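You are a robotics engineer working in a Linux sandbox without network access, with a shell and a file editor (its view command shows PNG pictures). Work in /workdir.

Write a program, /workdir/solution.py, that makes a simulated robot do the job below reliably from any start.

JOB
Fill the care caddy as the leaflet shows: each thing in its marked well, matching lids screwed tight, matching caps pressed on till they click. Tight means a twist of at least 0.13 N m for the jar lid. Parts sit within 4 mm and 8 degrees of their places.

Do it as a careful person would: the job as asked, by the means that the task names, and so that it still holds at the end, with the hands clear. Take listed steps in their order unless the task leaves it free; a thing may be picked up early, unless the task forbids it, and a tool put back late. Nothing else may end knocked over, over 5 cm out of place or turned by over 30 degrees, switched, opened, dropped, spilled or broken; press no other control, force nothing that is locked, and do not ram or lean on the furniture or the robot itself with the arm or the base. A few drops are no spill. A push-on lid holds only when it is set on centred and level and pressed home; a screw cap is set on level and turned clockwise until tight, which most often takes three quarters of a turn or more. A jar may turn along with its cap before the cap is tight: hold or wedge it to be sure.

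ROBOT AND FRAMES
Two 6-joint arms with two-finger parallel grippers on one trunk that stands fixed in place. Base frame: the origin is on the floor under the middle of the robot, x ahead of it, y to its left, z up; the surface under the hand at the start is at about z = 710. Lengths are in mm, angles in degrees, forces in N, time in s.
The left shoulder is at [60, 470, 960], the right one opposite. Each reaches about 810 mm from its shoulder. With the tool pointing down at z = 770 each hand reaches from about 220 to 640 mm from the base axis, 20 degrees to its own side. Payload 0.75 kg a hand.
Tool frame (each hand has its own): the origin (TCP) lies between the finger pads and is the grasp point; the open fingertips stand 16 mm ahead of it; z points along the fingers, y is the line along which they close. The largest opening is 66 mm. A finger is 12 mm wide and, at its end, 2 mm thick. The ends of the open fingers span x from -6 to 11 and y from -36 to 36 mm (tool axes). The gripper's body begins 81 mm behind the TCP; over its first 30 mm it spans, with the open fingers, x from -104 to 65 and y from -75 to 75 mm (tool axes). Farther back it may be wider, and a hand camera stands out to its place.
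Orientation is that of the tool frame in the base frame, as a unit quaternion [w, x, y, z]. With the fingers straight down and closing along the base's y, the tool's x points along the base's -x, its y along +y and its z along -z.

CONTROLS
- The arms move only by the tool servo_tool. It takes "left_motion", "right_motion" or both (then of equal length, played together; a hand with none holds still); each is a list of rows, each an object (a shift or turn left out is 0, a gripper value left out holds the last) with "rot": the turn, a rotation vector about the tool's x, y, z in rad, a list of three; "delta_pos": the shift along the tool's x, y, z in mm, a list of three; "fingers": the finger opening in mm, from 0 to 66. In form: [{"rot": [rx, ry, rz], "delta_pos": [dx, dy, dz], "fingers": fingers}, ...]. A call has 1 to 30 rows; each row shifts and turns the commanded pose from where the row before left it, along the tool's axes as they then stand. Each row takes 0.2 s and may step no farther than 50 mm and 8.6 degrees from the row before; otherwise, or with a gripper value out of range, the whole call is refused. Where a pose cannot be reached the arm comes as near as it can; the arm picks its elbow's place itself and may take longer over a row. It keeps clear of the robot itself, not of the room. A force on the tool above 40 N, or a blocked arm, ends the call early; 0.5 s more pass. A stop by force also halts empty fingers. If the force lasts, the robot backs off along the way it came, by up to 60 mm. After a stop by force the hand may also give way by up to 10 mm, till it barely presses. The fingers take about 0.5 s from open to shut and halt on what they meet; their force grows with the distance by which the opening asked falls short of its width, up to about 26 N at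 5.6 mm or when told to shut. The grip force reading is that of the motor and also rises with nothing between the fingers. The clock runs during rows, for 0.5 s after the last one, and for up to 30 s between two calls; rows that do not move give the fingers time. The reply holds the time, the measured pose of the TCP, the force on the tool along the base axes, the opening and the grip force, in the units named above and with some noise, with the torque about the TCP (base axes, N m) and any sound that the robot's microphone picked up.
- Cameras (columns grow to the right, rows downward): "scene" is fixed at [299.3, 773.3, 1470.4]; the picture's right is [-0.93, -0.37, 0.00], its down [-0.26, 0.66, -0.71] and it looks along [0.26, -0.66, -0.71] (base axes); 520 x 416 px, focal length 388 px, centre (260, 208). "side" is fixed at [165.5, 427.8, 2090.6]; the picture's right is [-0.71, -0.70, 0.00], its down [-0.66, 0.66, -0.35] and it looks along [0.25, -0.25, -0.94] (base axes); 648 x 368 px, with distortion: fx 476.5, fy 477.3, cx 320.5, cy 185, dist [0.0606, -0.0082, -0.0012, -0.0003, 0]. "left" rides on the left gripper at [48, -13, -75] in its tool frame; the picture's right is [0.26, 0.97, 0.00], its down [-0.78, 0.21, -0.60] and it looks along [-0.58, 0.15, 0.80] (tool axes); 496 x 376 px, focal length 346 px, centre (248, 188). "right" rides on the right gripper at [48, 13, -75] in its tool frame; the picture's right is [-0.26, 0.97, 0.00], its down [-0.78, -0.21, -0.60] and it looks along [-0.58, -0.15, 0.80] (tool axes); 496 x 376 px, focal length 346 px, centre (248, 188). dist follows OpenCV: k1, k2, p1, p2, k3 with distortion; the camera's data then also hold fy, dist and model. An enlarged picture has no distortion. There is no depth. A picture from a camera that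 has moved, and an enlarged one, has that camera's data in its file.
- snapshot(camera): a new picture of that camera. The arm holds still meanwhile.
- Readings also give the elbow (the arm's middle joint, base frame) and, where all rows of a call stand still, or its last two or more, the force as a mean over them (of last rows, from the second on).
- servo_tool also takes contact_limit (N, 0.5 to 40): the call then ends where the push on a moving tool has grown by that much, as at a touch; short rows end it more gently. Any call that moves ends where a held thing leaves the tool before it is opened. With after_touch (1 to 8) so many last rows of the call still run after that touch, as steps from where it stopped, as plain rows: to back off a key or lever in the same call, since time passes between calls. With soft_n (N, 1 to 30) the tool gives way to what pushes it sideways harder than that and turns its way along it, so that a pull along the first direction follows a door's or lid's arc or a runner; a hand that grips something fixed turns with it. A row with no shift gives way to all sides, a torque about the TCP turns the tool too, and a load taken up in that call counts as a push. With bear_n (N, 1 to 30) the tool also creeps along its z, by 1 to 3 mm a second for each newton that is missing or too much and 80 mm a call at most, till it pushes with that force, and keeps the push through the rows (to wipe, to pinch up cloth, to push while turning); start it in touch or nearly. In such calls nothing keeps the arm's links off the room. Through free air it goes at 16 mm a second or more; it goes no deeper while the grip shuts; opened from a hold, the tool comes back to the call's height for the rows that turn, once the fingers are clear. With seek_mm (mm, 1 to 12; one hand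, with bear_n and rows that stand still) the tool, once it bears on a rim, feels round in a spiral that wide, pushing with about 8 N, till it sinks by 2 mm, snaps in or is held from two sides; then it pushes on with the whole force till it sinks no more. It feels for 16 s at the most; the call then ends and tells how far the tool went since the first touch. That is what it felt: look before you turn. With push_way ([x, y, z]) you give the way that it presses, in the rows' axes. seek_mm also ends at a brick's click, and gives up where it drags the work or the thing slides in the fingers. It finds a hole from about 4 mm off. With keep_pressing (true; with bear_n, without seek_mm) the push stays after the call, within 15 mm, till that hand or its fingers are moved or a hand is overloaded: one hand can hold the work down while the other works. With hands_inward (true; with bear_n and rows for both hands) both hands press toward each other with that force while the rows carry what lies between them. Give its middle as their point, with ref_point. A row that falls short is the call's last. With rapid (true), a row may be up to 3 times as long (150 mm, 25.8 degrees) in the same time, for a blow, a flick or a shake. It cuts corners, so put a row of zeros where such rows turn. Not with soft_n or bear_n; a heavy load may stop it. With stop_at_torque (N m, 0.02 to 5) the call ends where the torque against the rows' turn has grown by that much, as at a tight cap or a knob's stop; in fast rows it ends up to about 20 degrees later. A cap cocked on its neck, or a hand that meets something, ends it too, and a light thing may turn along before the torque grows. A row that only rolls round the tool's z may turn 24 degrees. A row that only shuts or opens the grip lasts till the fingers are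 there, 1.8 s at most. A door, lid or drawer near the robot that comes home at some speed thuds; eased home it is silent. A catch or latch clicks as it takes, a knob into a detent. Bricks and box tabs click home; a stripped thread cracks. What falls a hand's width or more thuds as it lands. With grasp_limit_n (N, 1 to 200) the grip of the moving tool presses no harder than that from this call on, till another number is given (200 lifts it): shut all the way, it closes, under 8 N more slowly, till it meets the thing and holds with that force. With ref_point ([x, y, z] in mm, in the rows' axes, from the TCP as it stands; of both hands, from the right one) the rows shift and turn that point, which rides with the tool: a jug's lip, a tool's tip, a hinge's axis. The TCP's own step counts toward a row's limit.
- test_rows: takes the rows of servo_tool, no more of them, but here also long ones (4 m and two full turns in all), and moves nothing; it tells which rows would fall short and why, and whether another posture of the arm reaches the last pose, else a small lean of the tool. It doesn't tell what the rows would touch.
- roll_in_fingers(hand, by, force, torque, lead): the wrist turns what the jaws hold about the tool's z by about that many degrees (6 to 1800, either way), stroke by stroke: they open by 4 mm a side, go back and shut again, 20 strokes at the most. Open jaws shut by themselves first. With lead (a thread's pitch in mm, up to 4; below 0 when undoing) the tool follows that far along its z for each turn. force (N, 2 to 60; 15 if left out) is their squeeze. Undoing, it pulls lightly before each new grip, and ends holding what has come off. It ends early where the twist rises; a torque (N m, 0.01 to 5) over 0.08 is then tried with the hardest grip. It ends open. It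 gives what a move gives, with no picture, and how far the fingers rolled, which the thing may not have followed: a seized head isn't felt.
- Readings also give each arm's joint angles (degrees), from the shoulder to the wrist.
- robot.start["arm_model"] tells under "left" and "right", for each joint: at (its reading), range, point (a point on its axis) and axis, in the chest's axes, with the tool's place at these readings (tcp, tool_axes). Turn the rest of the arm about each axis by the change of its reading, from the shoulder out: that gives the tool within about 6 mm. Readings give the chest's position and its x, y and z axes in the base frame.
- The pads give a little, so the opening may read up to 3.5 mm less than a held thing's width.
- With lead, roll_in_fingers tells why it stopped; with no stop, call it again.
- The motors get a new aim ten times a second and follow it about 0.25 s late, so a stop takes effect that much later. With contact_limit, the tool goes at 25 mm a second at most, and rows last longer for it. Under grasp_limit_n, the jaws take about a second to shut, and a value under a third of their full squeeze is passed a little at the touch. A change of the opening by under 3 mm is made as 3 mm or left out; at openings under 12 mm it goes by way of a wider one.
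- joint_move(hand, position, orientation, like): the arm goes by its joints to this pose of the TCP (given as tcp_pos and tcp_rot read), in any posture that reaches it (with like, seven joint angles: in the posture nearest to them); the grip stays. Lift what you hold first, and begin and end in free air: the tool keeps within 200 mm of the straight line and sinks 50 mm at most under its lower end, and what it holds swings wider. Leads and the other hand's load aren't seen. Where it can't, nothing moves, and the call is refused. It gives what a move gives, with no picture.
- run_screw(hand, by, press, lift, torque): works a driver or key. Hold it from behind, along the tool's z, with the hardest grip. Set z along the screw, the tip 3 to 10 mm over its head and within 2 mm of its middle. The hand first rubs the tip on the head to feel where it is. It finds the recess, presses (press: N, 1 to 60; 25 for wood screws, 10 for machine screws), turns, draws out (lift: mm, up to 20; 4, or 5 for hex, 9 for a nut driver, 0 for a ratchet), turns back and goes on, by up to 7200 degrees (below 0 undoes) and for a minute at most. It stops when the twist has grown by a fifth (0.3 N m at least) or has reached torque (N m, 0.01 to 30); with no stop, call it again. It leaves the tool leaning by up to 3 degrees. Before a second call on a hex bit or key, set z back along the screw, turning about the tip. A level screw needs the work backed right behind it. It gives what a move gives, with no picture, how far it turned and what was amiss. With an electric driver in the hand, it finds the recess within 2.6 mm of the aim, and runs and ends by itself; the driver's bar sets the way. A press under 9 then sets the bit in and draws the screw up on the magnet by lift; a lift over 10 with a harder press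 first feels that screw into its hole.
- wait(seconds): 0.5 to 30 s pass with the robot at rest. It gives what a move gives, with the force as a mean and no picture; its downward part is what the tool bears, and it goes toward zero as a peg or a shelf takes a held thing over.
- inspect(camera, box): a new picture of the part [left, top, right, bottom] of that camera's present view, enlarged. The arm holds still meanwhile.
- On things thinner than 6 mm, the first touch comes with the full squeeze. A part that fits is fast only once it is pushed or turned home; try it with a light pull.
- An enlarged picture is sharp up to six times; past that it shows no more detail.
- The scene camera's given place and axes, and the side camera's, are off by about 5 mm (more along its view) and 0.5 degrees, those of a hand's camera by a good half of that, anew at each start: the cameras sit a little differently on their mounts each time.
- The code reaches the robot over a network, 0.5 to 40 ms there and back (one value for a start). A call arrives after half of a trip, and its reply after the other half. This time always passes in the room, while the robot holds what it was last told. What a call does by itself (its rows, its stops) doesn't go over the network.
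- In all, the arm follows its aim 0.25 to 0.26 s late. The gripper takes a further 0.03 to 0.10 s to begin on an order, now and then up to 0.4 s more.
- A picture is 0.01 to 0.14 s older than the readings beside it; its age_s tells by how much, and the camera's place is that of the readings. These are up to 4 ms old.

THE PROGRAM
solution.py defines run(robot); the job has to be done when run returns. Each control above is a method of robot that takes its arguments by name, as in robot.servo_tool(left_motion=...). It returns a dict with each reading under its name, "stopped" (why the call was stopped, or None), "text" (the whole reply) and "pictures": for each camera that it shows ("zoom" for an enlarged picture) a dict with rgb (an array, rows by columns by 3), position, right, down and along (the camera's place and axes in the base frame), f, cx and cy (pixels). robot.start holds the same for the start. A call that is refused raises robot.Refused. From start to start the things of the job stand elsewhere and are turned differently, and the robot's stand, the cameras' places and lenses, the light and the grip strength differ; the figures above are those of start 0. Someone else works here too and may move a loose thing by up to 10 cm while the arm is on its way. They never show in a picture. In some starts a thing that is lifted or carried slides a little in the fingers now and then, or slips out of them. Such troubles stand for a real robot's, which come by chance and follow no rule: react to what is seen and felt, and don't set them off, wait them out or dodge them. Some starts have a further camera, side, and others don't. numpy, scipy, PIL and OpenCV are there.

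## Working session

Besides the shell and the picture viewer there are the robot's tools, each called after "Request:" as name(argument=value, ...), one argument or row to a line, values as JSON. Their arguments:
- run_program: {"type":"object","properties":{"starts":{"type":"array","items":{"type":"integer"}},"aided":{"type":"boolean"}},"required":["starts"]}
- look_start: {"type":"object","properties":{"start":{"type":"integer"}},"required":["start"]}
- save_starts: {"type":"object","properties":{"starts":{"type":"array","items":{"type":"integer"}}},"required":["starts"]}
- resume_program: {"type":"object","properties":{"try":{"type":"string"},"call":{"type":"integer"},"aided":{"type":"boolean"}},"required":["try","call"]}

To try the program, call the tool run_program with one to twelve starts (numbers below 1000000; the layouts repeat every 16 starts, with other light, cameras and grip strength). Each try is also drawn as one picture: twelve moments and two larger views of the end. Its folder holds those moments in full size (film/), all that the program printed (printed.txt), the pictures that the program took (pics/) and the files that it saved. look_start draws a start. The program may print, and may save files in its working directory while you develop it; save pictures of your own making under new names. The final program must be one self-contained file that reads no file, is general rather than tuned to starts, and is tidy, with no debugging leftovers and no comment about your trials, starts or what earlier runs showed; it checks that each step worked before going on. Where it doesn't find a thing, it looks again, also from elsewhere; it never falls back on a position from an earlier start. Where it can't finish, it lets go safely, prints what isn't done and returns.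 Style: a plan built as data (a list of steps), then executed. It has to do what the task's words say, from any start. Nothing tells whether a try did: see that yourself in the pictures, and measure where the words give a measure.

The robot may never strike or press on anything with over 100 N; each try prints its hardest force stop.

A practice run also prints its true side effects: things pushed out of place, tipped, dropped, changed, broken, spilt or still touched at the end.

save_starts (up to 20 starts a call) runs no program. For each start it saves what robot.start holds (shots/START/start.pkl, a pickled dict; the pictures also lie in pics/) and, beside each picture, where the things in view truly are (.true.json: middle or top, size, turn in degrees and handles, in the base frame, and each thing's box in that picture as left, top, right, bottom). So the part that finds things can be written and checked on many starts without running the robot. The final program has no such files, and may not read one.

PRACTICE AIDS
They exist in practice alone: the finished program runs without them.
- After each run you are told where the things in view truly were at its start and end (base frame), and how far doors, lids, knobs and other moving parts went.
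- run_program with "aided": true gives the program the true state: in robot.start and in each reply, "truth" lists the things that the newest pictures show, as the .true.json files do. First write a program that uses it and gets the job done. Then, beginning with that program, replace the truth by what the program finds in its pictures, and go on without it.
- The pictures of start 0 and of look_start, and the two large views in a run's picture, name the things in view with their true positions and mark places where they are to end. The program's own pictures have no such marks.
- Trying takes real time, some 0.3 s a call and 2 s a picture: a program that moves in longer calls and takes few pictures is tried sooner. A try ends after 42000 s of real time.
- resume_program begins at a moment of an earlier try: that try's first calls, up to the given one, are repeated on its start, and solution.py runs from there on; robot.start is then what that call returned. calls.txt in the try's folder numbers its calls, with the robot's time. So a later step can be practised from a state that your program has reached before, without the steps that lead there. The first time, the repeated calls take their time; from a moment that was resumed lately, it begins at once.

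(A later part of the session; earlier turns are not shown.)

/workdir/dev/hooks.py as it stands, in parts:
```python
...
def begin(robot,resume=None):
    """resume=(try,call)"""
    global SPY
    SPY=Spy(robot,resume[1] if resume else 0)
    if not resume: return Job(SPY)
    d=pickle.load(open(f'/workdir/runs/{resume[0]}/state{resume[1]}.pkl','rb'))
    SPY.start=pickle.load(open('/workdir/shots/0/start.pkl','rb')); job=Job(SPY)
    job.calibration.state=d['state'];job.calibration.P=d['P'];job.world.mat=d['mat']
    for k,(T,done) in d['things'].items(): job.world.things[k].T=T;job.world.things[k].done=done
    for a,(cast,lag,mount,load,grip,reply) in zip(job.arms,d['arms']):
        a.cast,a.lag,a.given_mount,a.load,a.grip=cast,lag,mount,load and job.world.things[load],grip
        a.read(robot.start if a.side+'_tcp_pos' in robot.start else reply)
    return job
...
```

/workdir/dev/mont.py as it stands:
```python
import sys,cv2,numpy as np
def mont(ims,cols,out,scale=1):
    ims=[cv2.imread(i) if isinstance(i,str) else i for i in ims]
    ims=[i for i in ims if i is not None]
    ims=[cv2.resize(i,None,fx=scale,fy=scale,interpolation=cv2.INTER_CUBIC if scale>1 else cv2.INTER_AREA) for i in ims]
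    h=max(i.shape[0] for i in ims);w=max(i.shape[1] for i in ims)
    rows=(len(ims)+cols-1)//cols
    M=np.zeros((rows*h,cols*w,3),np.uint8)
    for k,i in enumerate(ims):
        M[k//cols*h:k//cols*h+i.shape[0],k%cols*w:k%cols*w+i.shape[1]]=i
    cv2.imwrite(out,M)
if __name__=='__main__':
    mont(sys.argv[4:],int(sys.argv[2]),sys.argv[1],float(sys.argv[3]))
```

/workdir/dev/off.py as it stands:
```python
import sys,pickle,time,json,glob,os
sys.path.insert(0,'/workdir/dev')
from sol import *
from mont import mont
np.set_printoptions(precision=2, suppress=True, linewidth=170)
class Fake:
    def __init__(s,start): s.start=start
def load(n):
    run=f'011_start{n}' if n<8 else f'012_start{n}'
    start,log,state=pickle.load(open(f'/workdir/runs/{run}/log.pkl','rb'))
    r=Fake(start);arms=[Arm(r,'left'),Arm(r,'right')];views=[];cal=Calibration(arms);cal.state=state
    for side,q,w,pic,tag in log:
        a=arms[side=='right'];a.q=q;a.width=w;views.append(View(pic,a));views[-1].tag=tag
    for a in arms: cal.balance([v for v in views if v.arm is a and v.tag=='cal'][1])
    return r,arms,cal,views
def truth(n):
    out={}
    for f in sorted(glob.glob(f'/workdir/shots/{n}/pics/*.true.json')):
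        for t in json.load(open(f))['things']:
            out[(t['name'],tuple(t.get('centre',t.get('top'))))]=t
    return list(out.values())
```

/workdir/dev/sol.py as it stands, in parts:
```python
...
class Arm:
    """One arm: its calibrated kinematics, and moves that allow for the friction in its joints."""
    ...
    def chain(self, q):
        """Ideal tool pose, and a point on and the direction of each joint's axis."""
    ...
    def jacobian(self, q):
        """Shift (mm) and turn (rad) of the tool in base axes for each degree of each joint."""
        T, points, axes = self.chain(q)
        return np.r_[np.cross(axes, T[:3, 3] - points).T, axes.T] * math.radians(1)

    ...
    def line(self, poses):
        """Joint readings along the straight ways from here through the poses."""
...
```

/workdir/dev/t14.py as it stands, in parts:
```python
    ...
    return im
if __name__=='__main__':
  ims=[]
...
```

```bash
cd /workdir; grep -v "travel\|find\|SAVE" runs/015_start0/log.txt | cut -c1-175
```

```text
[298 0] hop soft brush left lean 4.99 open 47.0 True [524.66 151.44 724.  ]
[301 428] check soft brush 0.62 [0.68 0.91] [-0.3  -0.4  -0.21 -0.09 -0.29  0.  ]
[304 432] at grasp [-0.5   0.89 -0.04]
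[304 432] at grasp [-0.5   0.89 -0.04]
[306 434] closed 25.8 27 26.0 [0.27 0.95 0.02]
[308 435] grip 0.71 [0.81 0.88] foot [-1.07 -0.24  0.37] turn [ 0.06 -0.41  0.23] w 25.8
[312 442] grip 0.53 [0.7  0.76] foot [ 0.07  0.04 -0.07] turn [-0.09  0.09  0.04] w 25.8
[312 442] caddy True [  0.99 498.     0.36] [514.77  43.44 -90.5 ]
[319 447]    over off [ 0.18  0.67 25.54] rot [ 0.29  0.1  -0.11] F [ 8.2 -4.2 -0.6] M [ 0.1   0.01 -0.11] lag [ 0.15 -0.43  0.28  0.13 -0.08  0.07] w 25.8 True
[320 449]    down 11.0 off [-2.29 -0.13  7.72] rot [ 0.37  0.4  -0.12] F [ 2.8 -0.6  3. ] M [ 0.1   0.06 -0.06] lag [-0.03  0.33  0.45  0.25 -0.37 -0.06] w 25.8
[321 450]    down 3 off [-1.55 -0.67  0.77] rot [0.06 0.07 0.06] F [-6.4  3.6  4.8] M [ 0.07 -0.14  0.06] lag [-0.31  0.66  0.01  0.26  0.21 -0.26] w 25.8
[322 451]    down -4 off [-0.32 -0.61 -0.34] rot [-0.09 -0.06  0.09] F [-8.8  6.2  9.2] M [0.15 0.15 0.08] lag [-0.21  1.21 -0.46  0.23 -0.25 -0.46] w 25.8
[323 452]    eased off [-0.51 -0.58 -0.24] rot [-0.08  0.    0.1 ] F [0.9 1.  0.7] M [-0.02 -0.24 -0.05] lag [ 0.   -0.01  0.04 -0.03 -0.09  0.  ] w 25.8
[327 456] check soft brush 0.67 [0.75 0.88] [ 0.23  0.73 -0.08  0.04 -0.18 -0.11]
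[327 456] hop medium brush left lean -20.0 open 47.0 True [523.79  43.28 724.  ]
[330 460] check medium brush 0.73 [0.83 0.88] [ 0.3  -0.35 -0.03  0.03  0.08 -0.35]
[334 465] at grasp [ 1.87 -1.76 -0.14]
[335 465] at grasp [-0.62  0.61 -1.23]
[337 467] closed 25.8 27 26.5 [-0.81  0.68 -1.27]
[339 468] grip 0.58 [0.8  0.72] foot [ 0.08 -0.15  0.33] turn [ 0.04 -0.05  0.05] w 25.8
[344 479] grip 0.46 [0.66 0.71] foot [ 0.18 -0.02 -0.03] turn [ 0.    0.07 -0.05] w 25.8
[344 479] caddy True [  0.81 131.     0.2 ] [514.83  43.46 -90.58]
[350 484]    over off [-0.37 -0.1  25.87] rot [0.01 0.33 0.12] F [-6.6  4.4 -1.6] M [ 0.01 -0.13 -0.1 ] lag [ 0.16 -0.19 -0.09  0.   -0.08  0.02] w 25.8 True
[351 486]    down 11.0 off [ 0.01 -0.92 12.98] rot [-0.19  0.04  0.08] F [-1.7  2.3  2.6] M [0.11 0.14 0.01] lag [ 0.15  0.88  0.35 -0.03 -0.19 -0.4 ] w 25.8
[352 487]    down 3 off [ 0.03 -1.26  4.3 ] rot [-0.2  -0.03  0.09] F [ 0.4 -1.2  2.4] M [0.13 0.13 0.08] lag [ 0.1   0.83  0.39 -0.17 -0.03 -0.41] w 25.8
[353 488]    down -4 off [ 0.06 -0.92 -0.16] rot [-0.11 -0.08  0.02] F [-7.6  4.9  5.1] M [ 0.03  0.22 -0.08] lag [-0.22  1.13  0.37 -0.17 -0.27 -0.46] w 25.8
[354 489]    eased off [-0.36 -0.88 -0.17] rot [-0.08  0.05 -0.02] F [-7.8  5.7 -0.9] M [-0.01 -0.14 -0.07] lag [ 0.   -0.04  0.1  -0.03 -0.19 -0.01] w 25.8
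[358 494] check medium brush 0.53 [0.6  0.89] [-0.41  0.17  0.15  0.02 -0.05 -0.2 ]
[358 494] hop stiff brush left lean -5.0 open 47.0 False [280.  44. 710.]
[362 504] check stiff brush 0.53 [0.67 0.78] [ 0.18  1.67 -0.37  0.09 -0.44 -4.15]
[364 507] at grasp [-1.33  0.84 -1.18]
[366 509] at grasp [-0.47  0.12 -1.77]
[368 511] closed 25.8 27 26.1 [ 0.14 -0.17 -1.65]
[370 512] grip 0.48 [0.64 0.75] foot [-0.68 -0.38 -0.24] turn [ 0.02 -0.42  0.6 ] w 25.8
[374 520] grip 0.47 [0.69 0.68] foot [-0.17  0.08 -0.28] turn [ 0.11 -0.48 -0.3 ] w 25.8
[374 520] caddy False [0. 0.] [514.9   43.43 -90.57]
[380 525]    over off [-0.2  -0.28  5.51] rot [ 0.03 -0.12 -0.11] F [ 3.5 -3.7 -2. ] M [-0.1  -0.09 -0.12] lag [ 0.06  0.1   0.12  0.13  0.08 -0.05] w 25.8 True
[381 526]    down -4 off [-1.33 -0.95  0.59] rot [-0.21  0.26 -0.08] F [-3.3  6.9  8.1] M [-0.09  0.02  0.06] lag [-0.19  1.32  0.06 -0.26 -0.5   0.24] w 25.8
[382 527]    eased off [-1.8  -0.6   0.58] rot [-0.14  0.37 -0.01] F [ 1.4 -1.6 -3.3] M [-0.11 -0.08 -0.05] lag [ 0.    0.   -0.01 -0.09 -0.1  -0.01] w 25.8
[386 532] check stiff brush 0.5 [0.71 0.71] [ 0.1  -2.17  0.32 -0.97 -0.34  0.14]
[386 532] hop stiff brush right lean 19.66 open 47.0 True [522.82 -64.65 724.  ]
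[390 542] check stiff brush 0.41 [0.63 0.66] [-1.22  0.64  0.21  0.97  1.03  0.34]
[394 547] at grasp [-1.93 -1.43 -1.14]
[395 548] at grasp [-1.31  0.46 -0.68]
[397 550] closed 25.8 27 25.9 [-0.66  0.56 -0.76]
[399 551] grip 0.32 [0.64 0.5 ] foot [ 0.17 -0.27 -0.01] turn [0.12 0.31 0.03] w 25.8
[403 558] grip 0.46 [0.75 0.62] foot [-0.68 -0.14  1.53] turn [-0.19  0.01 -0.15] w 25.8
[403 558] caddy True [  0.89 299.     2.17] [515.    43.83 -90.59]
[412 565]    over off [-2.25 -2.65 25.07] rot [-0.41  0.7   0.24] F [-8.3 -6.1 -1.8] M [ 0.1  -0.09 -0.02] lag [ 0.16 -0.37  0.17 -0.13  0.05  0.02] w 25.8 False
[413 566]    down 11.0 off [ 1.76  0.85 10.72] rot [ 0.11 -0.24 -0.09] F [2.9 2.9 2.6] M [-0.15  0.13 -0.01] lag [ 0.17  0.49  0.72  0.19  0.03 -0.39] w 25.8
[414 567]    down 3 off [ 0.49 -0.08  0.28] rot [-0.09  0.06 -0.03] F [-7.7 -3.2  2.7] M [-0.1   0.11 -0.04] lag [ 0.18  0.28  0.71  0.19 -0.13 -0.37] w 25.8
[415 568]    down -4 off [ 0.8   1.24 -1.66] rot [ 0.16 -0.07  0.27] F [-0.1 -1.3  5.9] M [-0.16  0.28  0.13] lag [ 0.19  0.69  0.85  0.04 -0.51 -0.13] w 25.8
[416 569]    eased off [ 0.66  1.1  -1.36] rot [0.12 0.02 0.12] F [-14.8 -10.7   1.2] M [ 0.11 -0.06  0.04] lag [-0.    0.03  0.02  0.04 -0.09 -0.21] w 25.8
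[420 573] check stiff brush 0.33 [0.68 0.48] [-2.33  0.21  1.4  -0.41 -0.04 -0.69]
[420 573] hop suede eraser right lean 6.57 open 42.0 True [461.91 -67.65 724.  ]
[423 578] check suede eraser 0.66 [0.76 0.86] [-0.39  0.71  0.3  -0.18 -0.91 -0.32]
[428 584] at grasp [-0.15  1.36 -0.09]
[428 584] at grasp [-0.15  1.36 -0.09]
[430 586] closed 20.3 22 25.4 [ 0.5   1.03 -0.76]
[432 587] grip 0.63 [0.8 0.8] foot [-0.74 -0.55  1.84] turn [ 0.11  0.01 -0.73] w 20.3
[436 593] grip 0.64 [0.76 0.84] foot [-0.11  0.11 -0.02] turn [-0.12  0.03 -0.17] w 20.3
[436 593] caddy True [  0.77 182.     0.91] [514.77  44.05 -90.46]
[445 600]    over off [-1.69 -1.68 28.09] rot [-0.38  0.26 -0.06] F [-8.3 -6.9 -2. ] M [ 0.03 -0.13  0.09] lag [-0.16 -0.07 -0.06  0.13  0.08  0.13] w 20.3 False
[446 602]    down 11.0 off [ 0.95  2.25 16.23] rot [ 0.63 -0.3  -0.18] F [-0.2 -0.1  5.2] M [-0.12  0.15  0.01] lag [-0.16  1.37  0.09 -0.11  0.14  0.03] w 20.3
[447 604]    down 3 off [ 1.96  2.09 15.62] rot [ 0.7  -0.39  0.15] F [-10.5  -9.9  13. ] M [0.08 0.34 0.19] lag [-0.07  2.04  0.05 -0.36 -0.56  0.33] w 20.3
[448 606]    down -4 off [ 2.59  2.01 15.4 ] rot [ 0.63 -0.49  0.11] F [ -9.4 -10.4  18.8] M [-0.56  0.61  0.22] lag [ 0.24  2.62  0.21 -0.24 -1.32  0.54] w 20.3
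[449 607]    eased off [ 2.49  2.   15.88] rot [ 0.76 -0.54  0.03] F [11.9 11.2  0.2] M [-0.27  0.19 -0.11] lag [ 0.02  0.22 -0.34 -0.06  0.25 -0.05] w 20.3
[453 611] check suede eraser 0.61 [0.72 0.86] [-0.5   0.12 -0.14 -0.15  0.12 -0.14]
[453 611] hop white dauber right lean 40.01 open 42.0 True [584.64   5.56 724.  ]
[456 618] check white dauber 0.32 [0.54 0.6 ] [-2.13  1.34  0.32 -0.37 -0.59  0.26]
[459 622] at grasp [ 0.28  1.01 -0.35]
[459 622] at grasp [ 0.28  1.01 -0.35]
[461 624] closed 21.2 22 25.8 [ 1.38  1.47 -0.47]
[463 626] grip 0.25 [0.55 0.44] foot [-0.06 -0.81  0.53] turn [ 0.44  0.38 -0.36] w 21.2
[467 633] grip 0.33 [0.8  0.41] foot [ 1.03 -0.1  -0.94] turn [ 0.17  1.05 -0.12] w 21.2
[467 633] caddy True [  0.97 104.     0.8 ] [514.74  43.97 -90.51]
[476 640]    over off [-0.77 -0.74 26.57] rot [-0.21 -0.02  0.18] F [-15.  -13.3   2.9] M [ 0.13 -0.11 -0.02] lag [-0.16  0.75 -0.28 -0.04 -0.08  0.32] w 21.2 False
[477 642]    down 11.0 off [ 1.92  1.4  18.02] rot [ 0.21 -0.39  0.03] F [-9.6 -7.8  6.9] M [-0.35  0.32  0.02] lag [-0.17  1.16  0.11  0.08 -0.45  0.31] w 21.2
[478 644]    down 3 off [2.26 0.99 7.29] rot [ 0.55 -0.22 -0.31] F [-8.4 -7.4  4.2] M [ 0.12 -0.15 -0.07] lag [-0.07  0.98  0.42 -0.02  0.07  0.07] w 21.2
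[479 645]    down -4 off [2.4  1.13 0.64] rot [ 0.32 -0.48 -0.09] F [-1.7 -1.7  5.9] M [-0.17  0.15 -0.04] lag [ 0.18  1.01  0.57  0.24  0.08 -0.16] w 20.9
[480 646]    eased off [2.34 0.25 0.85] rot [ 0.05 -0.44 -0.12] F [-8.  -8.   1.2] M [ 0.19 -0.15  0.02] lag [-0.01  0.03  0.08  0.31 -0.33 -0.19] w 20.9
[484 650] check white dauber 0.25 [0.75 0.33] [-3.23 -0.14  1.36  0.13 -0.02  0.42]
[484 650] hop black dauber right lean 30.02 open 42.0 True [584.06 -30.58 724.  ]
[487 654] check black dauber 0.35 [0.69 0.5 ] [-0.35 -0.02 -0.13  0.13 -0.78 -0.05]
[491 658] at grasp [-2.27  0.15 -3.26]
[492 659] at grasp [ 0.44 -0.07 -2.22]
[494 661] closed 21.2 22 25.8 [ 1.22  0.66 -1.84]
[496 662] grip 0.29 [0.64 0.45] foot [-0.12  0.21 -0.09] turn [-0.32  0.2   0.16] w 21.2
[500 667] grip 0.2 [0.68 0.29] foot [ 0.84  0.08 -0.8 ] turn [-0.1   0.75  0.02] w 21.2
[500 667] caddy True [ 0.95 72.    0.46] [514.82  43.94 -90.62]
[509 674]    over off [ 0.38 -1.27 25.32] rot [-0.31  0.13  0.04] F [-5.3 -6.5 -4.4] M [ 0.08 -0.11  0.05] lag [ 0.16 -0.75 -0.05  0.12 -0.05  0.12] w 21.2 False
[510 676]    down 11.0 off [ 1.32  1.52 17.69] rot [ 0.36 -0.03 -0.02] F [-8.3 -7.2  8.3] M [-0.33  0.31  0.03] lag [ 0.23  1.01  0.99 -0.26 -0.79  0.31] w 21.2
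[511 678]    down 3 off [0.22 0.87 1.9 ] rot [ 0.35 -0.07  0.06] F [-6.3 -6.   2.5] M [-0.05  0.06  0.03] lag [ 0.21  0.74 -0.01 -0.49  0.51  0.54] w 21.2
[512 678]    down -4 off [0.66 0.78 0.54] rot [ 0.33  0.1  -0.57] F [-14.6 -12.3   4.1] M [ 0.11 -0.04 -0.07] lag [ 0.17  1.02  0.03 -0.11  0.05 -0.33] w 21.2
[513 679]    eased off [0.03 1.18 0.75] rot [ 0.35  0.29 -0.54] F [-11.9  -9.4  -0.1] M [ 0.08 -0.14 -0.07] lag [-0.01 -0.05  0.2  -0.2  -0.27  0.1 ] w 21.2
[517 684] check black dauber 0.35 [0.68 0.51] [-3.17  0.63  0.95  0.    1.41  0.05]
[517 684] hop red dauber right lean 25.01 open 42.0 True [583.6  -66.82 724.  ]
[520 688] check red dauber 0.51 [0.64 0.79] [-1.76  0.05  0.46 -0.09 -0.51 -0.16]
[523 692] at grasp [-0.29  0.28  0.  ]
[523 692] at grasp [-0.29  0.28  0.  ]
[525 694] closed 21.2 22 25.6 [0.19 0.09 0.32]
[527 695] grip 0.44 [0.62 0.71] foot [-0.92 -0.82  0.63] turn [ 0.67 -0.44 -0.36] w 21.2
[531 701] grip 0.44 [0.74 0.6 ] foot [-0.35 -0.02 -0.47] turn [ 0.04 -0.41 -0.07] w 21.2
[531 701] caddy False [ 0.91 52.  ] [514.81  43.94 -90.63]
[539 708]    over off [-0.01  0.32 26.58] rot [ 0.02 -0.18 -0.  ] F [16.1 10.9 -3.2] M [-0.05  0.17  0.01] lag [ 0.16 -0.26  0.05  0.    0.08 -0.22] w 21.2 True
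[540 709]    down 11.0 off [-0.35 -0.09 13.31] rot [ 0.2  -0.07  0.07] F [-6.8 -4.9  2.3] M [-0.09  0.02 -0.01] lag [-0.11  1.27 -0.34 -0.08  0.19 -0.02] w 21.2
[541 711]    down 3 off [-0.26  0.27  5.52] rot [ 0.13 -0.13  0.01] F [-13.4 -11.8   2.8] M [-0.06  0.12  0.09] lag [ 0.14  1.21 -0.75 -0.15  0.11 -0.03] w 21.2
[542 712]    down -4 off [1.19 0.96 1.42] rot [ 0.18 -0.36  0.2 ] F [-10.2  -8.9   4.5] M [-0.19  0.24 -0.04] lag [ 0.13  1.26 -0.34 -0.17 -0.14  0.19] w 21.2
[543 713]    eased off [1.41 1.09 1.4 ] rot [ 0.29 -0.38  0.14] F [15.6 10.2 -0.3] M [-0.31  0.27  0.05] lag [ 0.03  0.02 -0.07 -0.08  0.13 -0.  ] w 21.2
[547 717] check red dauber 0.54 [0.77 0.7 ] [-3.43  0.31  1.35  0.26  1.84 -0.53]
[547 717] hop blue dauber right lean 20.0 open 42.0 True [ 583.44 -103.02  724.  ]
[550 722] check blue dauber 0.66 [0.77 0.86] [-0.94  1.23  0.93  0.28  0.27 -1.16]
[553 727] at grasp [ 1.07 -0.64 -0.35]
[553 727] at grasp [ 1.07 -0.64 -0.35]
[555 729] closed 21.2 22 26.2 [ 1.66 -1.14 -0.05]
[557 730] grip 0.5 [0.69 0.72] foot [-0.6   0.46  0.19] turn [-0.4  -0.99  0.15] w 21.2
[561 736] grip 0.4 [0.77 0.52] foot [ 0.09 -0.18 -0.47] turn [ 0.15 -0.14 -0.05] w 21.2
[561 736] caddy True [ 0.84 62.    0.69] [515.03  43.38 -90.64]
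[562 737]    over off [-0.11  0.33 28.58] rot [ 0.05 -0.08 -0.01] F [-16.1 -11.9   1.3] M [ 0.02 -0.02  0.08] lag [ 0.16  0.75 -0.28  0.13 -0.08  0.27] w 21.2 True
[563 739]    down 11.0 off [ 1.62  2.53 10.97] rot [ 0.36 -0.33 -0.07] F [-2.3 -2.5  3. ] M [-0.12  0.03  0.05] lag [0.09 0.51 0.65 0.05 0.27 0.15] w 21.2
[564 740]    down 3 off [1.23 2.24 1.9 ] rot [ 0.24 -0.13  0.12] F [-3.5 -2.   2. ] M [ 0.1  -0.02 -0.06] lag [-0.2   0.27  0.97 -0.12 -0.04  0.28] w 21.2
[565 741]    down -4 off [0.88 1.77 1.31] rot [0.19 0.05 0.09] F [-16.6 -10.8   3.5] M [-0.06  0.04 -0.06] lag [-0.16  0.27  1.31 -0.36 -1.05  0.41] w 21.2
[566 742]    eased off [1.52 2.15 3.71] rot [0.17 0.   0.28] F [-16.8 -11.8   1.1] M [-0.04 -0.1  -0.11] lag [ 0.   -0.    0.47 -0.01 -0.45  0.2 ] w 21.2
[570 746] check blue dauber 0.55 [0.79 0.7 ] [-2.87  0.66  1.09  0.21  2.09 -0.75]
[570 746] hop cleaner bottle left lean 15.03 open 54.0 True [586.36 170.64 724.  ]
[574 756] check cleaner bottle 0.57 [0.68 0.84] [-1.01  0.47  0.19  0.05  0.5  -0.48]
[578 761] at grasp [-0.65  1.    0.89]
[578 761] at grasp [-0.65  1.    0.89]
[580 763] closed 31.9 34 25.8 [0.67 0.92 0.9 ]
[582 764] grip 0.54 [0.67 0.8 ] foot [-2.23  0.03  1.14] turn [ 0.34 -0.64 -0.08] w 31.9
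[586 770] grip 0.34 [0.62 0.54] foot [-0.39  0.16  0.19] turn [-0.09 -0.25  0.01] w 31.9
[586 770] caddy True [ 0.98 90.    1.19] [515.23  43.73 -90.5 ]
[595 777]    over off [-2.39  1.26 22.07] rot [ 0.31  0.34 -0.04] F [13.  -7.1 -4.2] M [-0.01 -0.04 -0.11] lag [ 0.01 -0.55  0.28  0.13  0.08 -0.01] w 31.9 False
[596 779]    down 11.0 off [-0.53  0.11 12.72] rot [-0.01  0.17  0.18] F [-11.8   5.3   1.5] M [ 0.02 -0.01  0.11] lag [-0.15  0.88  0.39  0.07 -0.47 -0.16] w 31.9
[597 780]    down 3 off [-0.34 -0.04  5.02] rot [0.01 0.22 0.18] F [-6.2  2.2  2.2] M [0.09 0.12 0.08] lag [-0.14  0.8   0.62  0.01 -0.68 -0.32] w 31.9
[598 782]    down -4 off [ 0.11 -0.37 -0.95] rot [-0.    0.19  0.18] F [-14.    7.2   4.3] M [-0.01 -0.04  0.12] lag [-0.14  0.81  0.82 -0.05 -0.84 -0.48] w 31.9
[599 782]    eased off [ 0.67 -0.61 -0.77] rot [-0.03  0.14  0.18] F [-3.2  0.9 -2.1] M [ 0.06  0.   -0.03] lag [ 0.01 -0.08  0.18  0.   -0.05  0.  ] w 31.9
[603 787] check cleaner bottle 0.5 [0.74 0.67] [-0.45 -0.62 -0.18 -0.18  0.42 -0.45]
[603 787] hop protector bottle left lean 25.05 open 54.0 True [585.81 113.11 724.  ]
[606 790] check protector bottle 0.59 [0.73 0.8 ] [-0.17  0.23  0.31  0.02 -0.2   0.46]
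[610 795] at grasp [ 1.82 -1.16  1.56]
[612 796] at grasp [-0.84  0.96 -2.84]
[614 799] closed 31.6 34 25.9 [-0.86  1.69 -2.95]
[616 800] grip 0.47 [0.6  0.79] foot [-0.3   0.11  0.91] turn [ 0.03  0.17 -0.05] w 31.6
[620 806] grip 0.38 [0.6  0.63] foot [ 0.47 -0.05  0.49] turn [ 0.11  0.72 -0.09] w 31.6
[620 806] caddy False [ 0.93 42.  ] [515.2   43.73 -90.51]
[626 810]    over off [ 0.04  0.24 25.37] rot [0.2  0.01 0.05] F [ 8.  -5.4 -1.6] M [-0.11 -0.03 -0.13] lag [-0.16 -0.17  0.28  0.13  0.08  0.1 ] w 31.6 True
[627 812]    down 11.0 off [ 0.72  0.58 11.61] rot [-0.04  0.02  0.31] F [ 0.7 -1.1  3.5] M [ 0.11  0.13 -0.05] lag [-0.09  0.72  0.47 -0.11 -0.28  0.1 ] w 31.6
[628 814]    down 3 off [ 0.76 -0.03  2.79] rot [ 0.06 -0.22  0.25] F [ 1.3 -1.6  2.8] M [ 0.1   0.13 -0.04] lag [ 0.09  0.64  0.39  0.3  -0.05 -0.44] w 31.6
[629 814]    down -4 off [ 1.06 -0.24 -0.88] rot [ 0.08 -0.3  -0.23] F [-5.8  3.9  7. ] M [0.16 0.22 0.05] lag [-0.19  1.02  0.29  0.33 -0.14 -0.29] w 31.6
[630 815]    eased off [ 1.02 -0.2  -0.89] rot [ 0.02 -0.26 -0.16] F [-5.6  2.4  0.8] M [-0.13 -0.05  0.03] lag [ 0.02  0.01 -0.   -0.08 -0.01 -0.01] w 31.6
[634 820] check protector bottle 0.48 [0.74 0.66] [-1.09  0.01  0.06 -0.05  0.66 -0.03]
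[634 820] hop freshener bottle left lean -29.97 open 54.0 True [585.27  55.19 724.  ]
[637 827] check freshener bottle 0.38 [0.63 0.6 ] [ 0.08  0.05 -0.3  -0.05  0.18  0.35]
[642 832] at grasp [1.82 0.28 1.82]
[643 833] at grasp [ 0.56  0.49 -0.47]
[645 835] closed 31.6 34 25.8 [-1.94 -0.44  0.02]
[647 836] grip 0.23 [0.48 0.49] foot [ 0.99 -0.19  1.19] turn [0.   0.14 0.  ] w 31.6
[653 853] grip 0.22 [0.55 0.41] foot [0.12 0.2  0.03] turn [-0.14  0.11 -0.08] w 31.6
[653 853] caddy True [ 0.71 94.    0.18] [515.14  43.74 -90.53]
[662 860]    over off [-2.43  0.06 26.09] rot [ 0.09  0.4  -0.13] F [-0.8 -0.1 -3.6] M [-0.1  -0.11  0.07] lag [-0.16 -0.12  0.06 -0.13 -0.08 -0.06] w 31.6 False
[663 862]    down 11.0 off [-0.82  0.63 11.11] rot [ 0.19  0.1  -0.11] F [-11.1  10.4   3.3] M [0.13 0.13 0.03] lag [-0.18  0.88 -0.12 -0.14 -0.2   0.47] w 31.6
[664 863]    down 3 off [ 0.08 -0.75  4.78] rot [ 0.16  0.13 -0.1 ] F [-2.6  1.4  3.3] M [0.37 0.23 0.05] lag [-0.22  0.57  0.5  -0.39 -0.81  0.77] w 31.6
[665 865]    down -4 off [ 0.57 -0.56 -1.77] rot [ 0.13 -0.02 -0.04] F [-6.1  3.8  6.6] M [ 0.24  0.25 -0.03] lag [-0.2   0.67  0.9  -0.21 -0.66  0.59] w 31.6
[666 866]    eased off [ 0.32 -0.85  0.46] rot [0.15 0.2  0.17] F [ 0.1 -1.8  2.3] M [0.23 0.31 0.18] lag [-0.02 -0.02  0.57 -0.29 -0.74  0.14] w 31.6
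[670 870] check freshener bottle 0.34 [0.69 0.49] [-0.38  0.44 -0.54 -0.1   0.06  0.42]
[670 870] hop green cap left lean 10.0 open 51.0 True [586.41 171.11 798.  ]
[674 882] check green cap 0.53 [0.67 0.8 ] [-0.19 -0.21  0.16 -0.06  0.11 -0.  ]
[678 886] at grasp [-2.3   0.87 -2.27]
[679 887] at grasp [-1.15  0.35 -2.05]
[681 890] closed 29.6 31 25.6 [ 1.35 -0.9  -0.93]
[683 891] grip 0.49 [0.65 0.76] foot [-1.58 -0.04 -0.22] turn [ 0.03 -0.26 -0.01] w 29.6
[687 898] grip 0.57 [0.77 0.75] foot [-0.01 -0.02  0.02] turn [ 0.02 -0.04 -0.01] w 29.6
[687 898] caddy True [ 0.84 65.    0.37] [515.31  43.67 -90.49]
[694 903]    over off [ 0.04  0.59 26.63] rot [-0.2   0.18  0.27] F [ 5.9 -3.9 -2.1] M [ 0.03 -0.14 -0.01] lag [-0.16 -0.39  0.28 -0.13 -0.08 -0.03] w 29.6
[697 906]    down 18 off [ 1.53  0.37 19.84] rot [-0.34 -0.31  0.21] F [-2.1  1.5  2.1] M [0.05 0.1  0.11] lag [ 0.31  1.01  0.08 -0.27  0.3  -0.05] w 29.6
[698 906]    down 12 off [ 1.88  1.09 14.56] rot [ 0.01 -0.52  0.04] F [ 3.1 -0.6  3.3] M [-0.02  0.13  0.07] lag [ 0.24  1.08  0.09 -0.    0.23 -0.06] w 29.6
[699 907]    down 8 off [ 0.26  0.74 10.13] rot [ 0.03 -0.01  0.1 ] F [-10.5   5.8   1.1] M [0.11 0.1  0.09] lag [ 0.22  0.92  0.17  0.17 -0.34 -0.11] w 29.6
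[700 908]    down 5 off [ 1.25 -0.39  8.15] rot [-0.2  -0.48  0.01] F [ 2.2 -1.4  3.2] M [0.09 0.08 0.05] lag [ 0.16  1.15  0.06  0.23  0.26 -0.13] w 29.6
[701 909]    down 2 off [ 1.44 -0.59  6.15] rot [-0.25 -0.56  0.01] F [ 2.2 -0.4  3.1] M [0.05 0.15 0.07] lag [ 0.16  1.24 -0.16  0.29  0.59 -0.16] w 29.6
[702 910]    down -1 off [-1.35  0.    1.83] rot [-0.01  0.28 -0.  ] F [-14.7   9.4   1.5] M [-0.01 -0.1   0.1 ] lag [ 0.15  1.03 -0.13  0.14  0.04 -0.14] w 29.6
[703 911]    down -4 off [ 2.32 -2.34  2.16] rot [-0.57 -0.68 -0.34] F [ 7.9 -4.7  7.2] M [0.07 0.29 0.14] lag [ 0.14  1.2   0.51 -0.37  0.11  0.25] w 29.6
[704 912]    down -7 off [ 4.2  -2.64  1.88] rot [-0.58 -1.24 -0.23] F [ 7.7 -4.7  9.4] M [ 0.22  0.13 -0.12] lag [ 0.09  1.4   0.59 -0.06  0.32  0.49] w 29.6
[705 914]    down -10 off [ 3.82 -2.25  1.78] rot [-0.56 -1.2   0.08] F [-0.2  0.3  9. ] M [-0.01 -0.09 -0.1 ] lag [-0.21  1.73  0.51  0.08  0.43  0.33] w 29.6
[706 916]    down -13 off [ 5.8  -2.93  1.92] rot [-0.99 -1.64  0.19] F [ 5.9 -2.7 12.6] M [ 0.16  0.22 -0.06] lag [-0.12  2.01  0.51  0.05  0.35  0.18] w 29.6
[707 918]    down -16 off [ 5.79 -2.83  1.91] rot [-1.01 -1.68  0.2 ] F [ 3.4 -2.7 12.3] M [0.04 0.04 0.01] lag [-0.08  2.31  0.5   0.02  0.53  0.04] w 29.6
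[710 920]    eased off [ 5.8  -2.39  2.29] rot [-0.89 -1.66  0.19] F [ 3.5 -1.2 -1.7] M [0.06 0.09 0.  ] lag [ 0.    0.02  0.07  0.09 -0.16 -0.01] w 29.6
[714 924] check green cap 0.7 [0.8  0.88] [-6.25 -0.96  0.05  0.14  0.02  0.05]
```

```bash
cd /workdir && cat > dev/t18.py <<'E'
from off import *
import matplotlib
def plays(run):
    out=[]
    with open(f'/workdir/runs/{run}/plays.pkl','rb') as f:
        while True:
            try: out.append(pickle.load(f))
            except EOFError: return out
if __name__=='__main__':
    r=Fake(pickle.load(open('/workdir/shots/0/start.pkl','rb')));A={s:Arm(r,s) for s in('left','right')}
    P=plays(sys.argv[1])
    matplotlib.use('Agg');import matplotlib.pyplot as plt
    fig,ax=plt.subplots(2,6,figsize=(20,8))
    for i,s in enumerate(A):
        D=[p for p in P if p[1]==s];tau=np.array([-(A[s].jacobian(p[2])/math.radians(1)).T@np.r_[p[4]/1000,p[5]] for p in D]);lag=np.array([p[3] for p in D])
        for j in range(6):
            ax[i,j].scatter(tau[:,j],lag[:,j],c=[p[6] is not None for p in D],s=8);ax[i,j].grid()
    plt.tight_layout();plt.savefig('/workdir/v/m.png',dpi=80)
E
cd dev && python3 t18.py 015_start0
```

```text
Traceback (most recent call last):
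  File "/workdir/dev/t18.py", line 2, in <module>
    import matplotlib
ModuleNotFoundError: No module named 'matplotlib'
```

```bash
cd /workdir && cat > dev/plot.py <<'E'
import numpy as np,cv2
def scatter(x,y,c=None,title='',size=(300,260),lines=False):
    x,y=np.asarray(x,float),np.asarray(y,float);im=np.full((size[1],size[0],3),255,np.uint8)
    x0,x1,y0,y1=x.min(),x.max()+1e-9,y.min(),y.max()+1e-9
    X=lambda v:int(15+(v-x0)/(x1-x0)*(size[0]-30));Y=lambda v:int(size[1]-15-(v-y0)/(y1-y0)*(size[1]-45))
    cv2.line(im,(X(0),0),(X(0),size[1]),(200,200,200));cv2.line(im,(0,Y(0)),(size[0],Y(0)),(200,200,200))
    cols=[(200,0,0),(0,0,220),(0,150,0),(0,150,200),(150,0,150)]
    for k in range(len(x)): cv2.circle(im,(X(x[k]),Y(y[k])),1,cols[int(c[k])%5] if c is not None else cols[0],-1)
    cv2.putText(im,f'{title} x[{x0:.2f},{x1:.2f}] y[{y0:.2f},{y1:.2f}]',(2,12),0,.38,(0,0,0));cv2.rectangle(im,(0,0),(size[0]-1,size[1]-1),(0,0,0))
    return im
E
cat > dev/t18.py <<'E'
from off import *
from plot import scatter
def plays(run):
    out=[]
    with open(f'/workdir/runs/{run}/plays.pkl','rb') as f:
        while True:
            try: out.append(pickle.load(f))
            except EOFError: return out
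if __name__=='__main__':
    r=Fake(pickle.load(open('/workdir/shots/0/start.pkl','rb')));A={s:Arm(r,s) for s in('left','right')}
    P=plays(sys.argv[1]);ims=[]
    for i,s in enumerate(A):
        D=[p for p in P if p[1]==s];tau=np.array([-(A[s].jacobian(p[2])/math.radians(1)).T@np.r_[p[4]/1000,p[5]*1] for p in D]);lag=np.array([p[3] for p in D])
        for j in range(6): ims.append(scatter(tau[:,j],lag[:,j],[p[6] is not None for p in D],f'{s[0]}{j}'))
    mont(ims,6,'/workdir/v/m.png')
E
cd dev && python3 t18.py 015_start0
```

```text
(no output)
```

View /workdir/v/m.png

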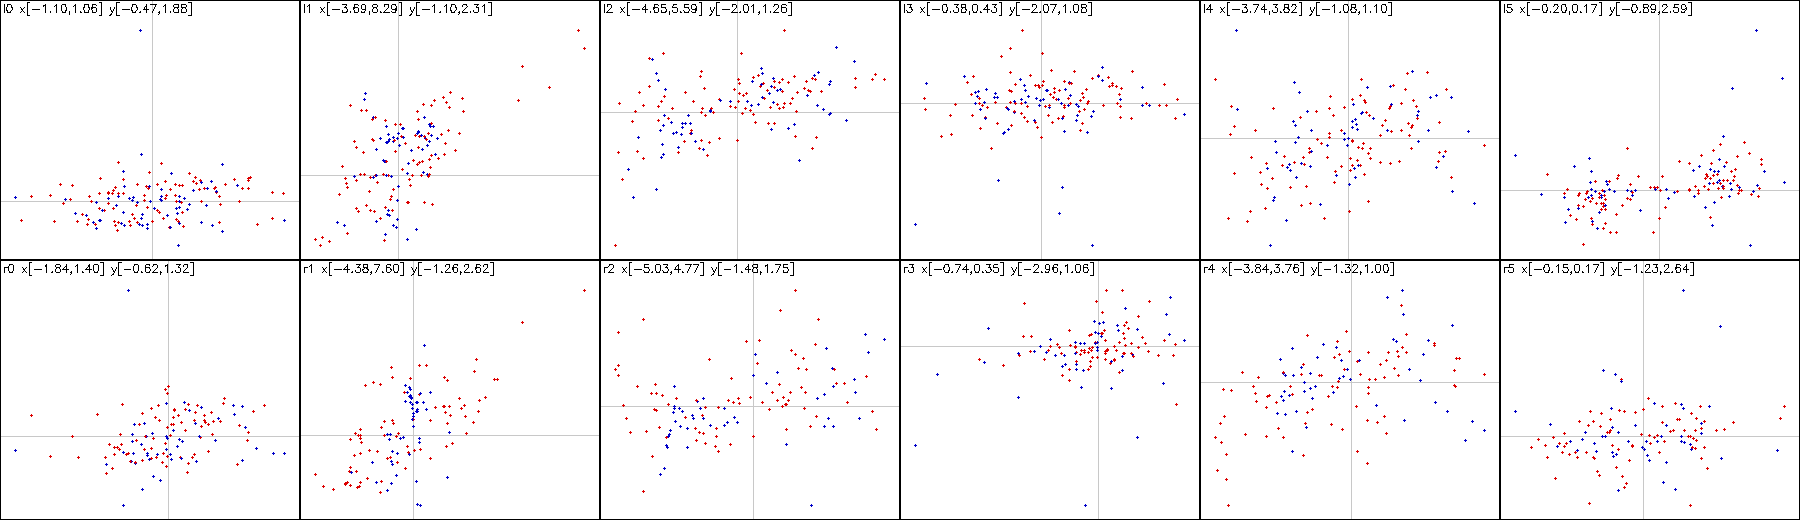

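```bash
cd /workdir && cat > dev/t19.py <<'E'
from t18 import *
r=Fake(pickle.load(open('/workdir/shots/0/start.pkl','rb')));A={s:Arm(r,s) for s in('left','right')}
P=plays(sys.argv[1]);ims=[]
def taus(a,q,F,M):
    T,pts,ax=a.chain(q);w=pts[3]
    t=-np.cross(ax,w-pts)@F/1000
    t[3:]=-ax[3:]@M
    return t
for i,s in enumerate(A):
    D=[p for p in P if p[1]==s];tau=np.array([taus(A[s],p[2],p[4],p[5]) for p in D]);lag=np.array([p[3] for p in D])
    for j in range(6): ims.append(scatter(tau[:,j],lag[:,j],[p[6] is not None for p in D],f'{s[0]}{j}'))
    dq=np.diff([p[2] for p in D],axis=0)
    for j in range(6): ims.append(scatter(np.clip(dq[:,j],-2,2),tau[1:,j],[p[6] is not None for p in D[1:]],f'dq-tau {s[0]}{j}'))
mont(ims,6,'/workdir/v/m.png')
E
cd dev && python3 t19.py 015_start0
```

```text
(no output)
```

View /workdir/v/m.png

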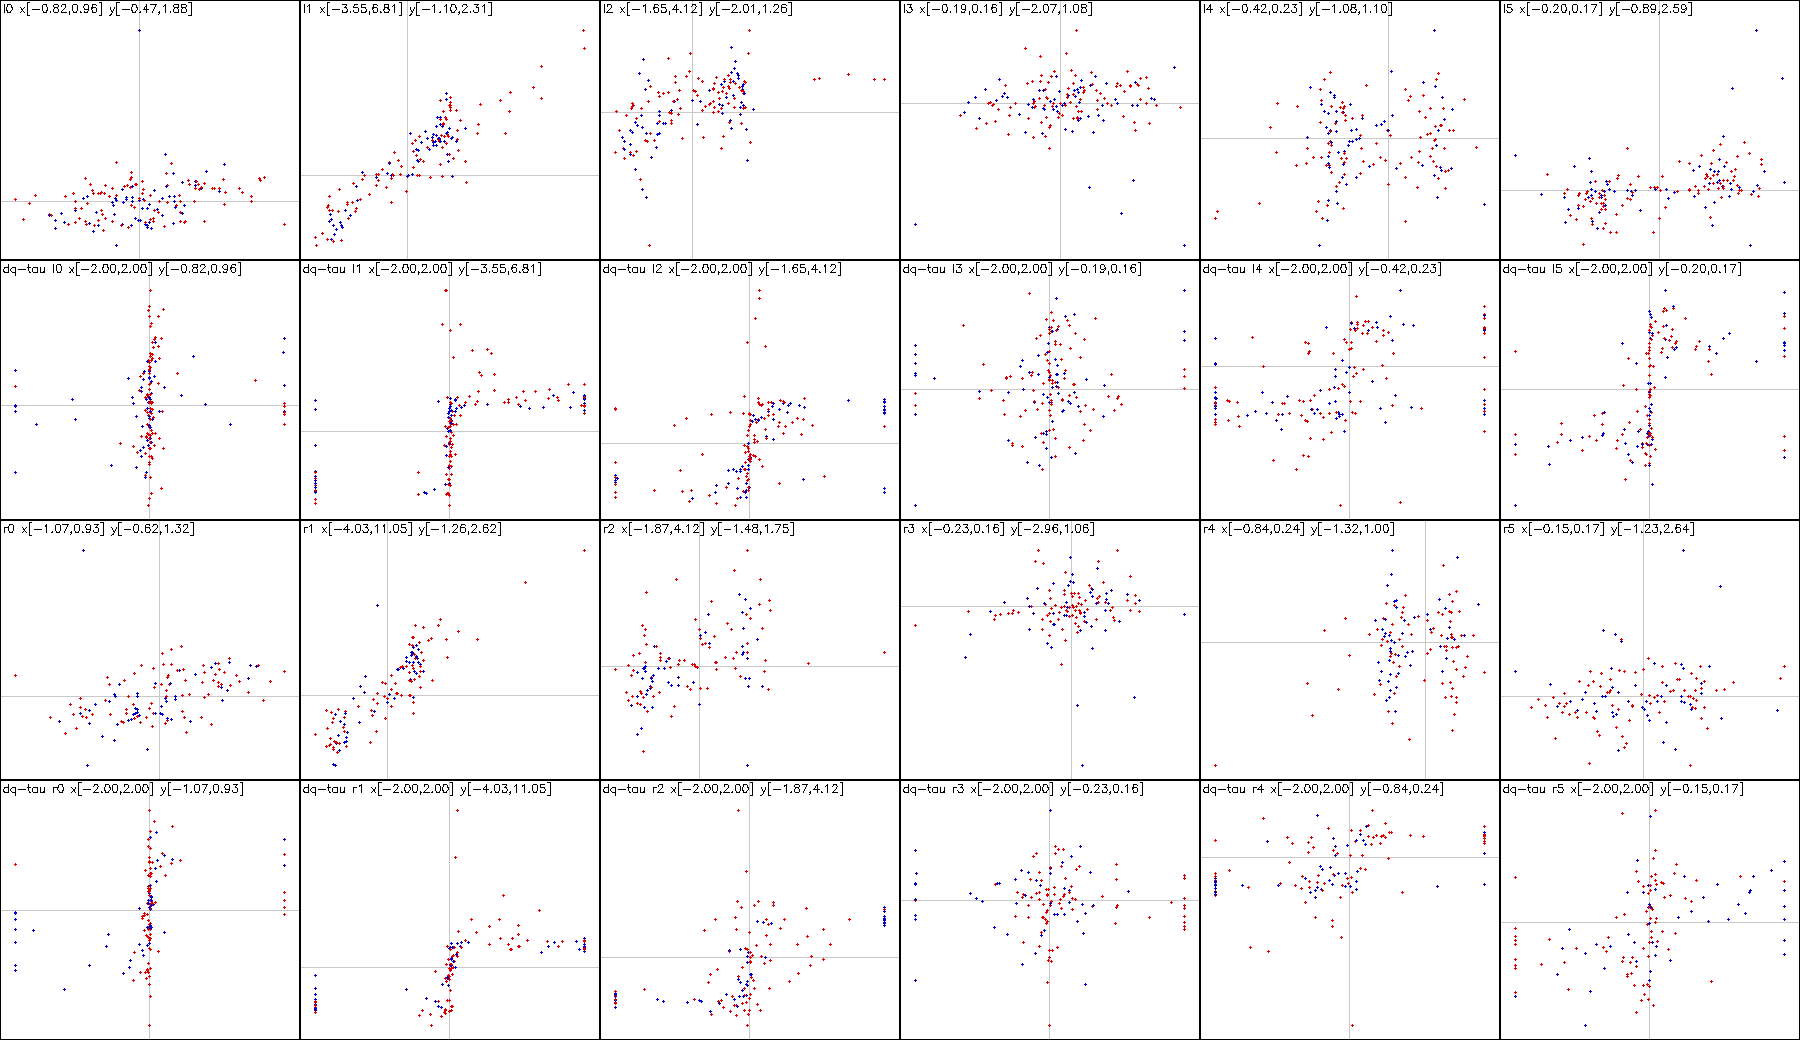

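```bash
cd /workdir && cat > dev/t20.py <<'E'
from t18 import *
r=Fake(pickle.load(open('/workdir/shots/0/start.pkl','rb')));A={s:Arm(r,s) for s in('left','right')}
P=plays(sys.argv[1])
def taus(a,q,F,M):
    T,pts,ax=a.chain(q);w=pts[3]
    t=-np.cross(ax,w-pts)@F/1000
    t[3:]=-ax[3:]@M
    return t
for lo,hi in ((404,414),(437,447),(587,597)):
  prev=None
  for p in P:
    if lo<=p[0]<=hi:
        a=A[p[1]];T=a.chain(p[2])[0]
        if prev is None: print(p[1],p[2])
        else: print(p[0],'dq',p[2]-prev[2],'lag',p[3],'tau',taus(a,p[2],p[4],p[5]),'dT',(T-a.chain(prev[2])[0])[:3,3])
        prev=p
E
cd dev && python3 t20.py 015_start0
```

```text
right [ 35.67  56.81  50.57  21.91  58.96 -60.9 ]
405 dq [-0.01  0.11  0.46 -0.2  -0.03 -0.1 ] lag [-0.24  0.51  0.2  -0.07  0.03 -0.  ] tau [-0.14  1.08  0.83  0.01 -0.1   0.05] dT [-1.57 -1.97 -4.02]
406 dq [ 0.01  0.02  0.27  0.   -0.25  0.53] lag [-0.26  0.36 -0.15 -0.    0.38  0.1 ] tau [ 0.39  0.25  0.92 -0.01 -0.09  0.04] dT [-0.42 -0.33 -1.59]
407 dq [-0.03 -0.01  0.02 -0.1   0.32  0.09] lag [-0.22  0.2  -0.61  0.15  0.07 -0.2 ] tau [ 0.06 -0.07 -0.55 -0.03  0.06  0.07] dT [-0.68 -1.   -0.31]
408 dq [-0.03 -0.05 -0.23  0.22  0.19 -0.33] lag [-0.18  0.1  -0.38  0.07 -0.12 -0.28] tau [-0.57  0.24 -1.32  0.01  0.01 -0.08] dT [0.39 0.72 1.99]
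409 dq [ 0.01  0.01 -0.48  0.08 -0.11  0.04] lag [-0.19 -0.02  0.09 -0.07 -0.15 -0.3 ] tau [-0.8  -0.17 -0.32  0.08 -0.14  0.02] dT [2.02 1.7  2.8 ]
410 dq [-0.02  0.04  0.24  0.03 -0.48 -0.  ] lag [-0.17 -0.15  0.34 -0.24  0.39 -0.29] tau [-0.5  -0.52  1.08 -0.11 -0.12 -0.1 ] dT [ 0.61 -0.18 -1.49]
411 dq [-0.14 -0.01  0.03 -0.06  0.47 -0.13] lag [-0.03 -0.28  0.34 -0.24  0.05 -0.16] tau [-0.58 -0.85  0.07 -0.04  0.11 -0.12] dT [-0.48 -2.04 -0.5 ]
412 dq [ 0.01 -0.04  0.16 -0.06  0.62 -0.05] lag [ 0.29 -0.37  0.17 -0.17 -0.59  0.02] tau [ 0.09 -0.8  -1.46 -0.03  0.13  0.02] dT [-2.41 -1.35 -0.92]
413 dq [ 0.13  1.61 -0.21  0.22 -2.5  -0.4 ] lag [ 0.17  0.49  0.72  0.19  0.03 -0.39] tau [-0.38  1.45  1.14  0.04 -0.17 -0.06] dT [  3.59   2.88 -14.3 ]
414 dq [-0.01  1.02  0.01  0.16 -0.6  -0.33] lag [ 0.18  0.28  0.71  0.19 -0.13 -0.37] tau [-1.07  1.51 -0.09  0.   -0.12 -0.08] dT [ -0.89  -0.79 -10.49]
right [ 44.79  56.38  48.89   3.1   72.79 -43.59]
438 dq [-0.02  0.07  1.08  0.38 -0.7  -0.22] lag [ 0.14  0.21 -0.04  0.02  0.32 -0.18] tau [-0.26  0.45  0.8   0.   -0.09 -0.09] dT [-2.91 -1.4  -6.11]
439 dq [-0.02 -0.07  0.11  0.04  0.4  -0.1 ] lag [ 0.14 -0.94 -0.57 -0.13 -0.05  0.05] tau [ 0.2  -2.97 -1.3  -0.09  0.11 -0.09] dT [-1.21 -1.21  0.11]
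440 dq [ 0.02 -0.08 -0.08 -0.03  0.02  0.02] lag [ 0.11 -0.89 -0.45 -0.23 -0.26  0.26] tau [ 0.08 -3.18 -1.48 -0.02 -0.1   0.02] dT [0.31 0.49 1.2 ]
441 dq [ 0.02 -0.41 -0.11 -0.16 -0.72  0.02] lag [ 0.05 -0.5  -0.3  -0.08  0.42  0.45] tau [ 0.06 -3.04 -0.26 -0.08 -0.16 -0.02] dT [3.21 2.69 4.7 ]
442 dq [-0.03  0.02  0.09  0.16  0.27  0.1 ] lag [-0.18 -0.42  0.44 -0.2   0.08  0.41] tau [-0.16 -3.01  0.33  0.06  0.1   0.06] dT [-1.21 -0.8  -0.68]
443 dq [ 0.01 -0.04  0.3  -0.11  0.52  0.08] lag [-0.2  -0.3   0.14 -0.13 -0.43  0.33] tau [ 0.32 -2.34 -0.85 -0.03  0.1   0.06] dT [-2.1  -2.39 -1.22]
444 dq [-0.    0.01  0.01 -0.29 -0.9   0.08] lag [-0.19 -0.21  0.02  0.15  0.28  0.25] tau [ 0.19 -1.61 -0.12  0.04 -0.03  0.11] dT [ 2.91  1.41 -0.1 ]
445 dq [ 0.01 -0.07 -0.    0.19  0.9   0.05] lag [-0.19 -0.07 -0.06  0.21 -0.5   0.13] tau [-0.54 -0.75 -1.47  0.09  0.11  0.1 ] dT [-2.62 -1.54  0.61]
446 dq [-0.04  1.01  0.34  0.33 -2.47 -0.04] lag [-0.16  1.37  0.09 -0.11  0.14  0.03] tau [-0.04  2.97  1.47 -0.02 -0.19 -0.  ] dT [  2.43   3.13 -11.6 ]
447 dq [-0.08  0.09 -0.05 -0.01 -0.14 -0.4 ] lag [-0.07  2.04  0.05 -0.36 -0.56  0.33] tau [-0.19  7.75  2.42 -0.23 -0.2   0.17] dT [ 0.95 -0.22 -0.59]
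left [28.77 51.16 56.83  0.23 58.99 -4.36]
588 dq [-0.04  0.01 -0.03  0.51  0.02 -0.01] lag [-0.04  0.63  0.55 -0.19 -0.2   0.64] tau [-0.05  1.41 -0.13  0.08  0.06  0.07] dT [-0.48 -1.    0.07]
589 dq [-0.03  0.06  0.   -0.24  0.08  0.37] lag [ 0.26  0.44  0.54 -0.2  -0.27  0.26] tau [ 0.79  0.79  0.51 -0.   -0.14  0.08] dT [ 0.07  1.1  -0.78]
590 dq [-0.    0.02 -0.01  0.01  0.01 -0.  ] lag [ 0.27  0.25  0.51 -0.22 -0.25  0.21] tau [ 0.82  0.49  0.82  0.02 -0.11  0.1 ] dT [-0.04  0.02 -0.2 ]
591 dq [ 0.13 -0.06  0.27 -0.64 -0.3   0.29] lag [ 0.14  0.13  0.22  0.42  0.07 -0.12] tau [ 0.49  0.24  0.9   0.02 -0.14  0.09] dT [ 0.11  0.6  -0.72]
592 dq [-0.    0.03  0.79  1.   -0.53 -0.41] lag [ 0.13 -0.06 -0.55 -0.35  0.67 -0.22] tau [ 0.03 -1.71  0.63 -0.01 -0.14 -0.08] dT [-3.42 -1.5  -4.38]
593 dq [ 0.02  0.01 -1.   -0.55  1.06 -0.06] lag [ 0.09 -0.31  0.07 -0.03 -0.49 -0.09] tau [-0.3  -1.44 -1.3  -0.09 -0.13 -0.11] dT [1.92 0.51 4.82]
594 dq [-0.02 -0.05  0.13 -0.   -0.63 -0.01] lag [ 0.07 -0.42  0.32  0.07  0.16  0.05] tau [ 0.07 -2.09  0.65  0.03 -0.17 -0.01] dT [ 1.52 -0.62  0.27]
595 dq [ 0.03 -0.02  0.77 -0.03 -0.24  0.19] lag [ 0.01 -0.55 -0.38  0.19  0.49 -0.01] tau [ 0.03 -2.99  0.25  0.05  0.04  0.11] dT [-2.75  1.25 -4.02]
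596 dq [-0.06  1.02 -0.05  0.19 -1.28  0.09] lag [-0.15  0.88  0.39  0.07 -0.47 -0.16] tau [-0.58  1.28 -0.89 -0.02  0.   -0.1 ] dT [ 1.68 -0.78 -9.37]
597 dq [ 0.    0.81 -0.04  0.01 -0.72 -0.  ] lag [-0.14  0.8   0.62  0.01 -0.68 -0.32] tau [-0.59  1.4  -0.07 -0.01 -0.15 -0.07] dT [ 0.26 -0.18 -7.7 ]
```

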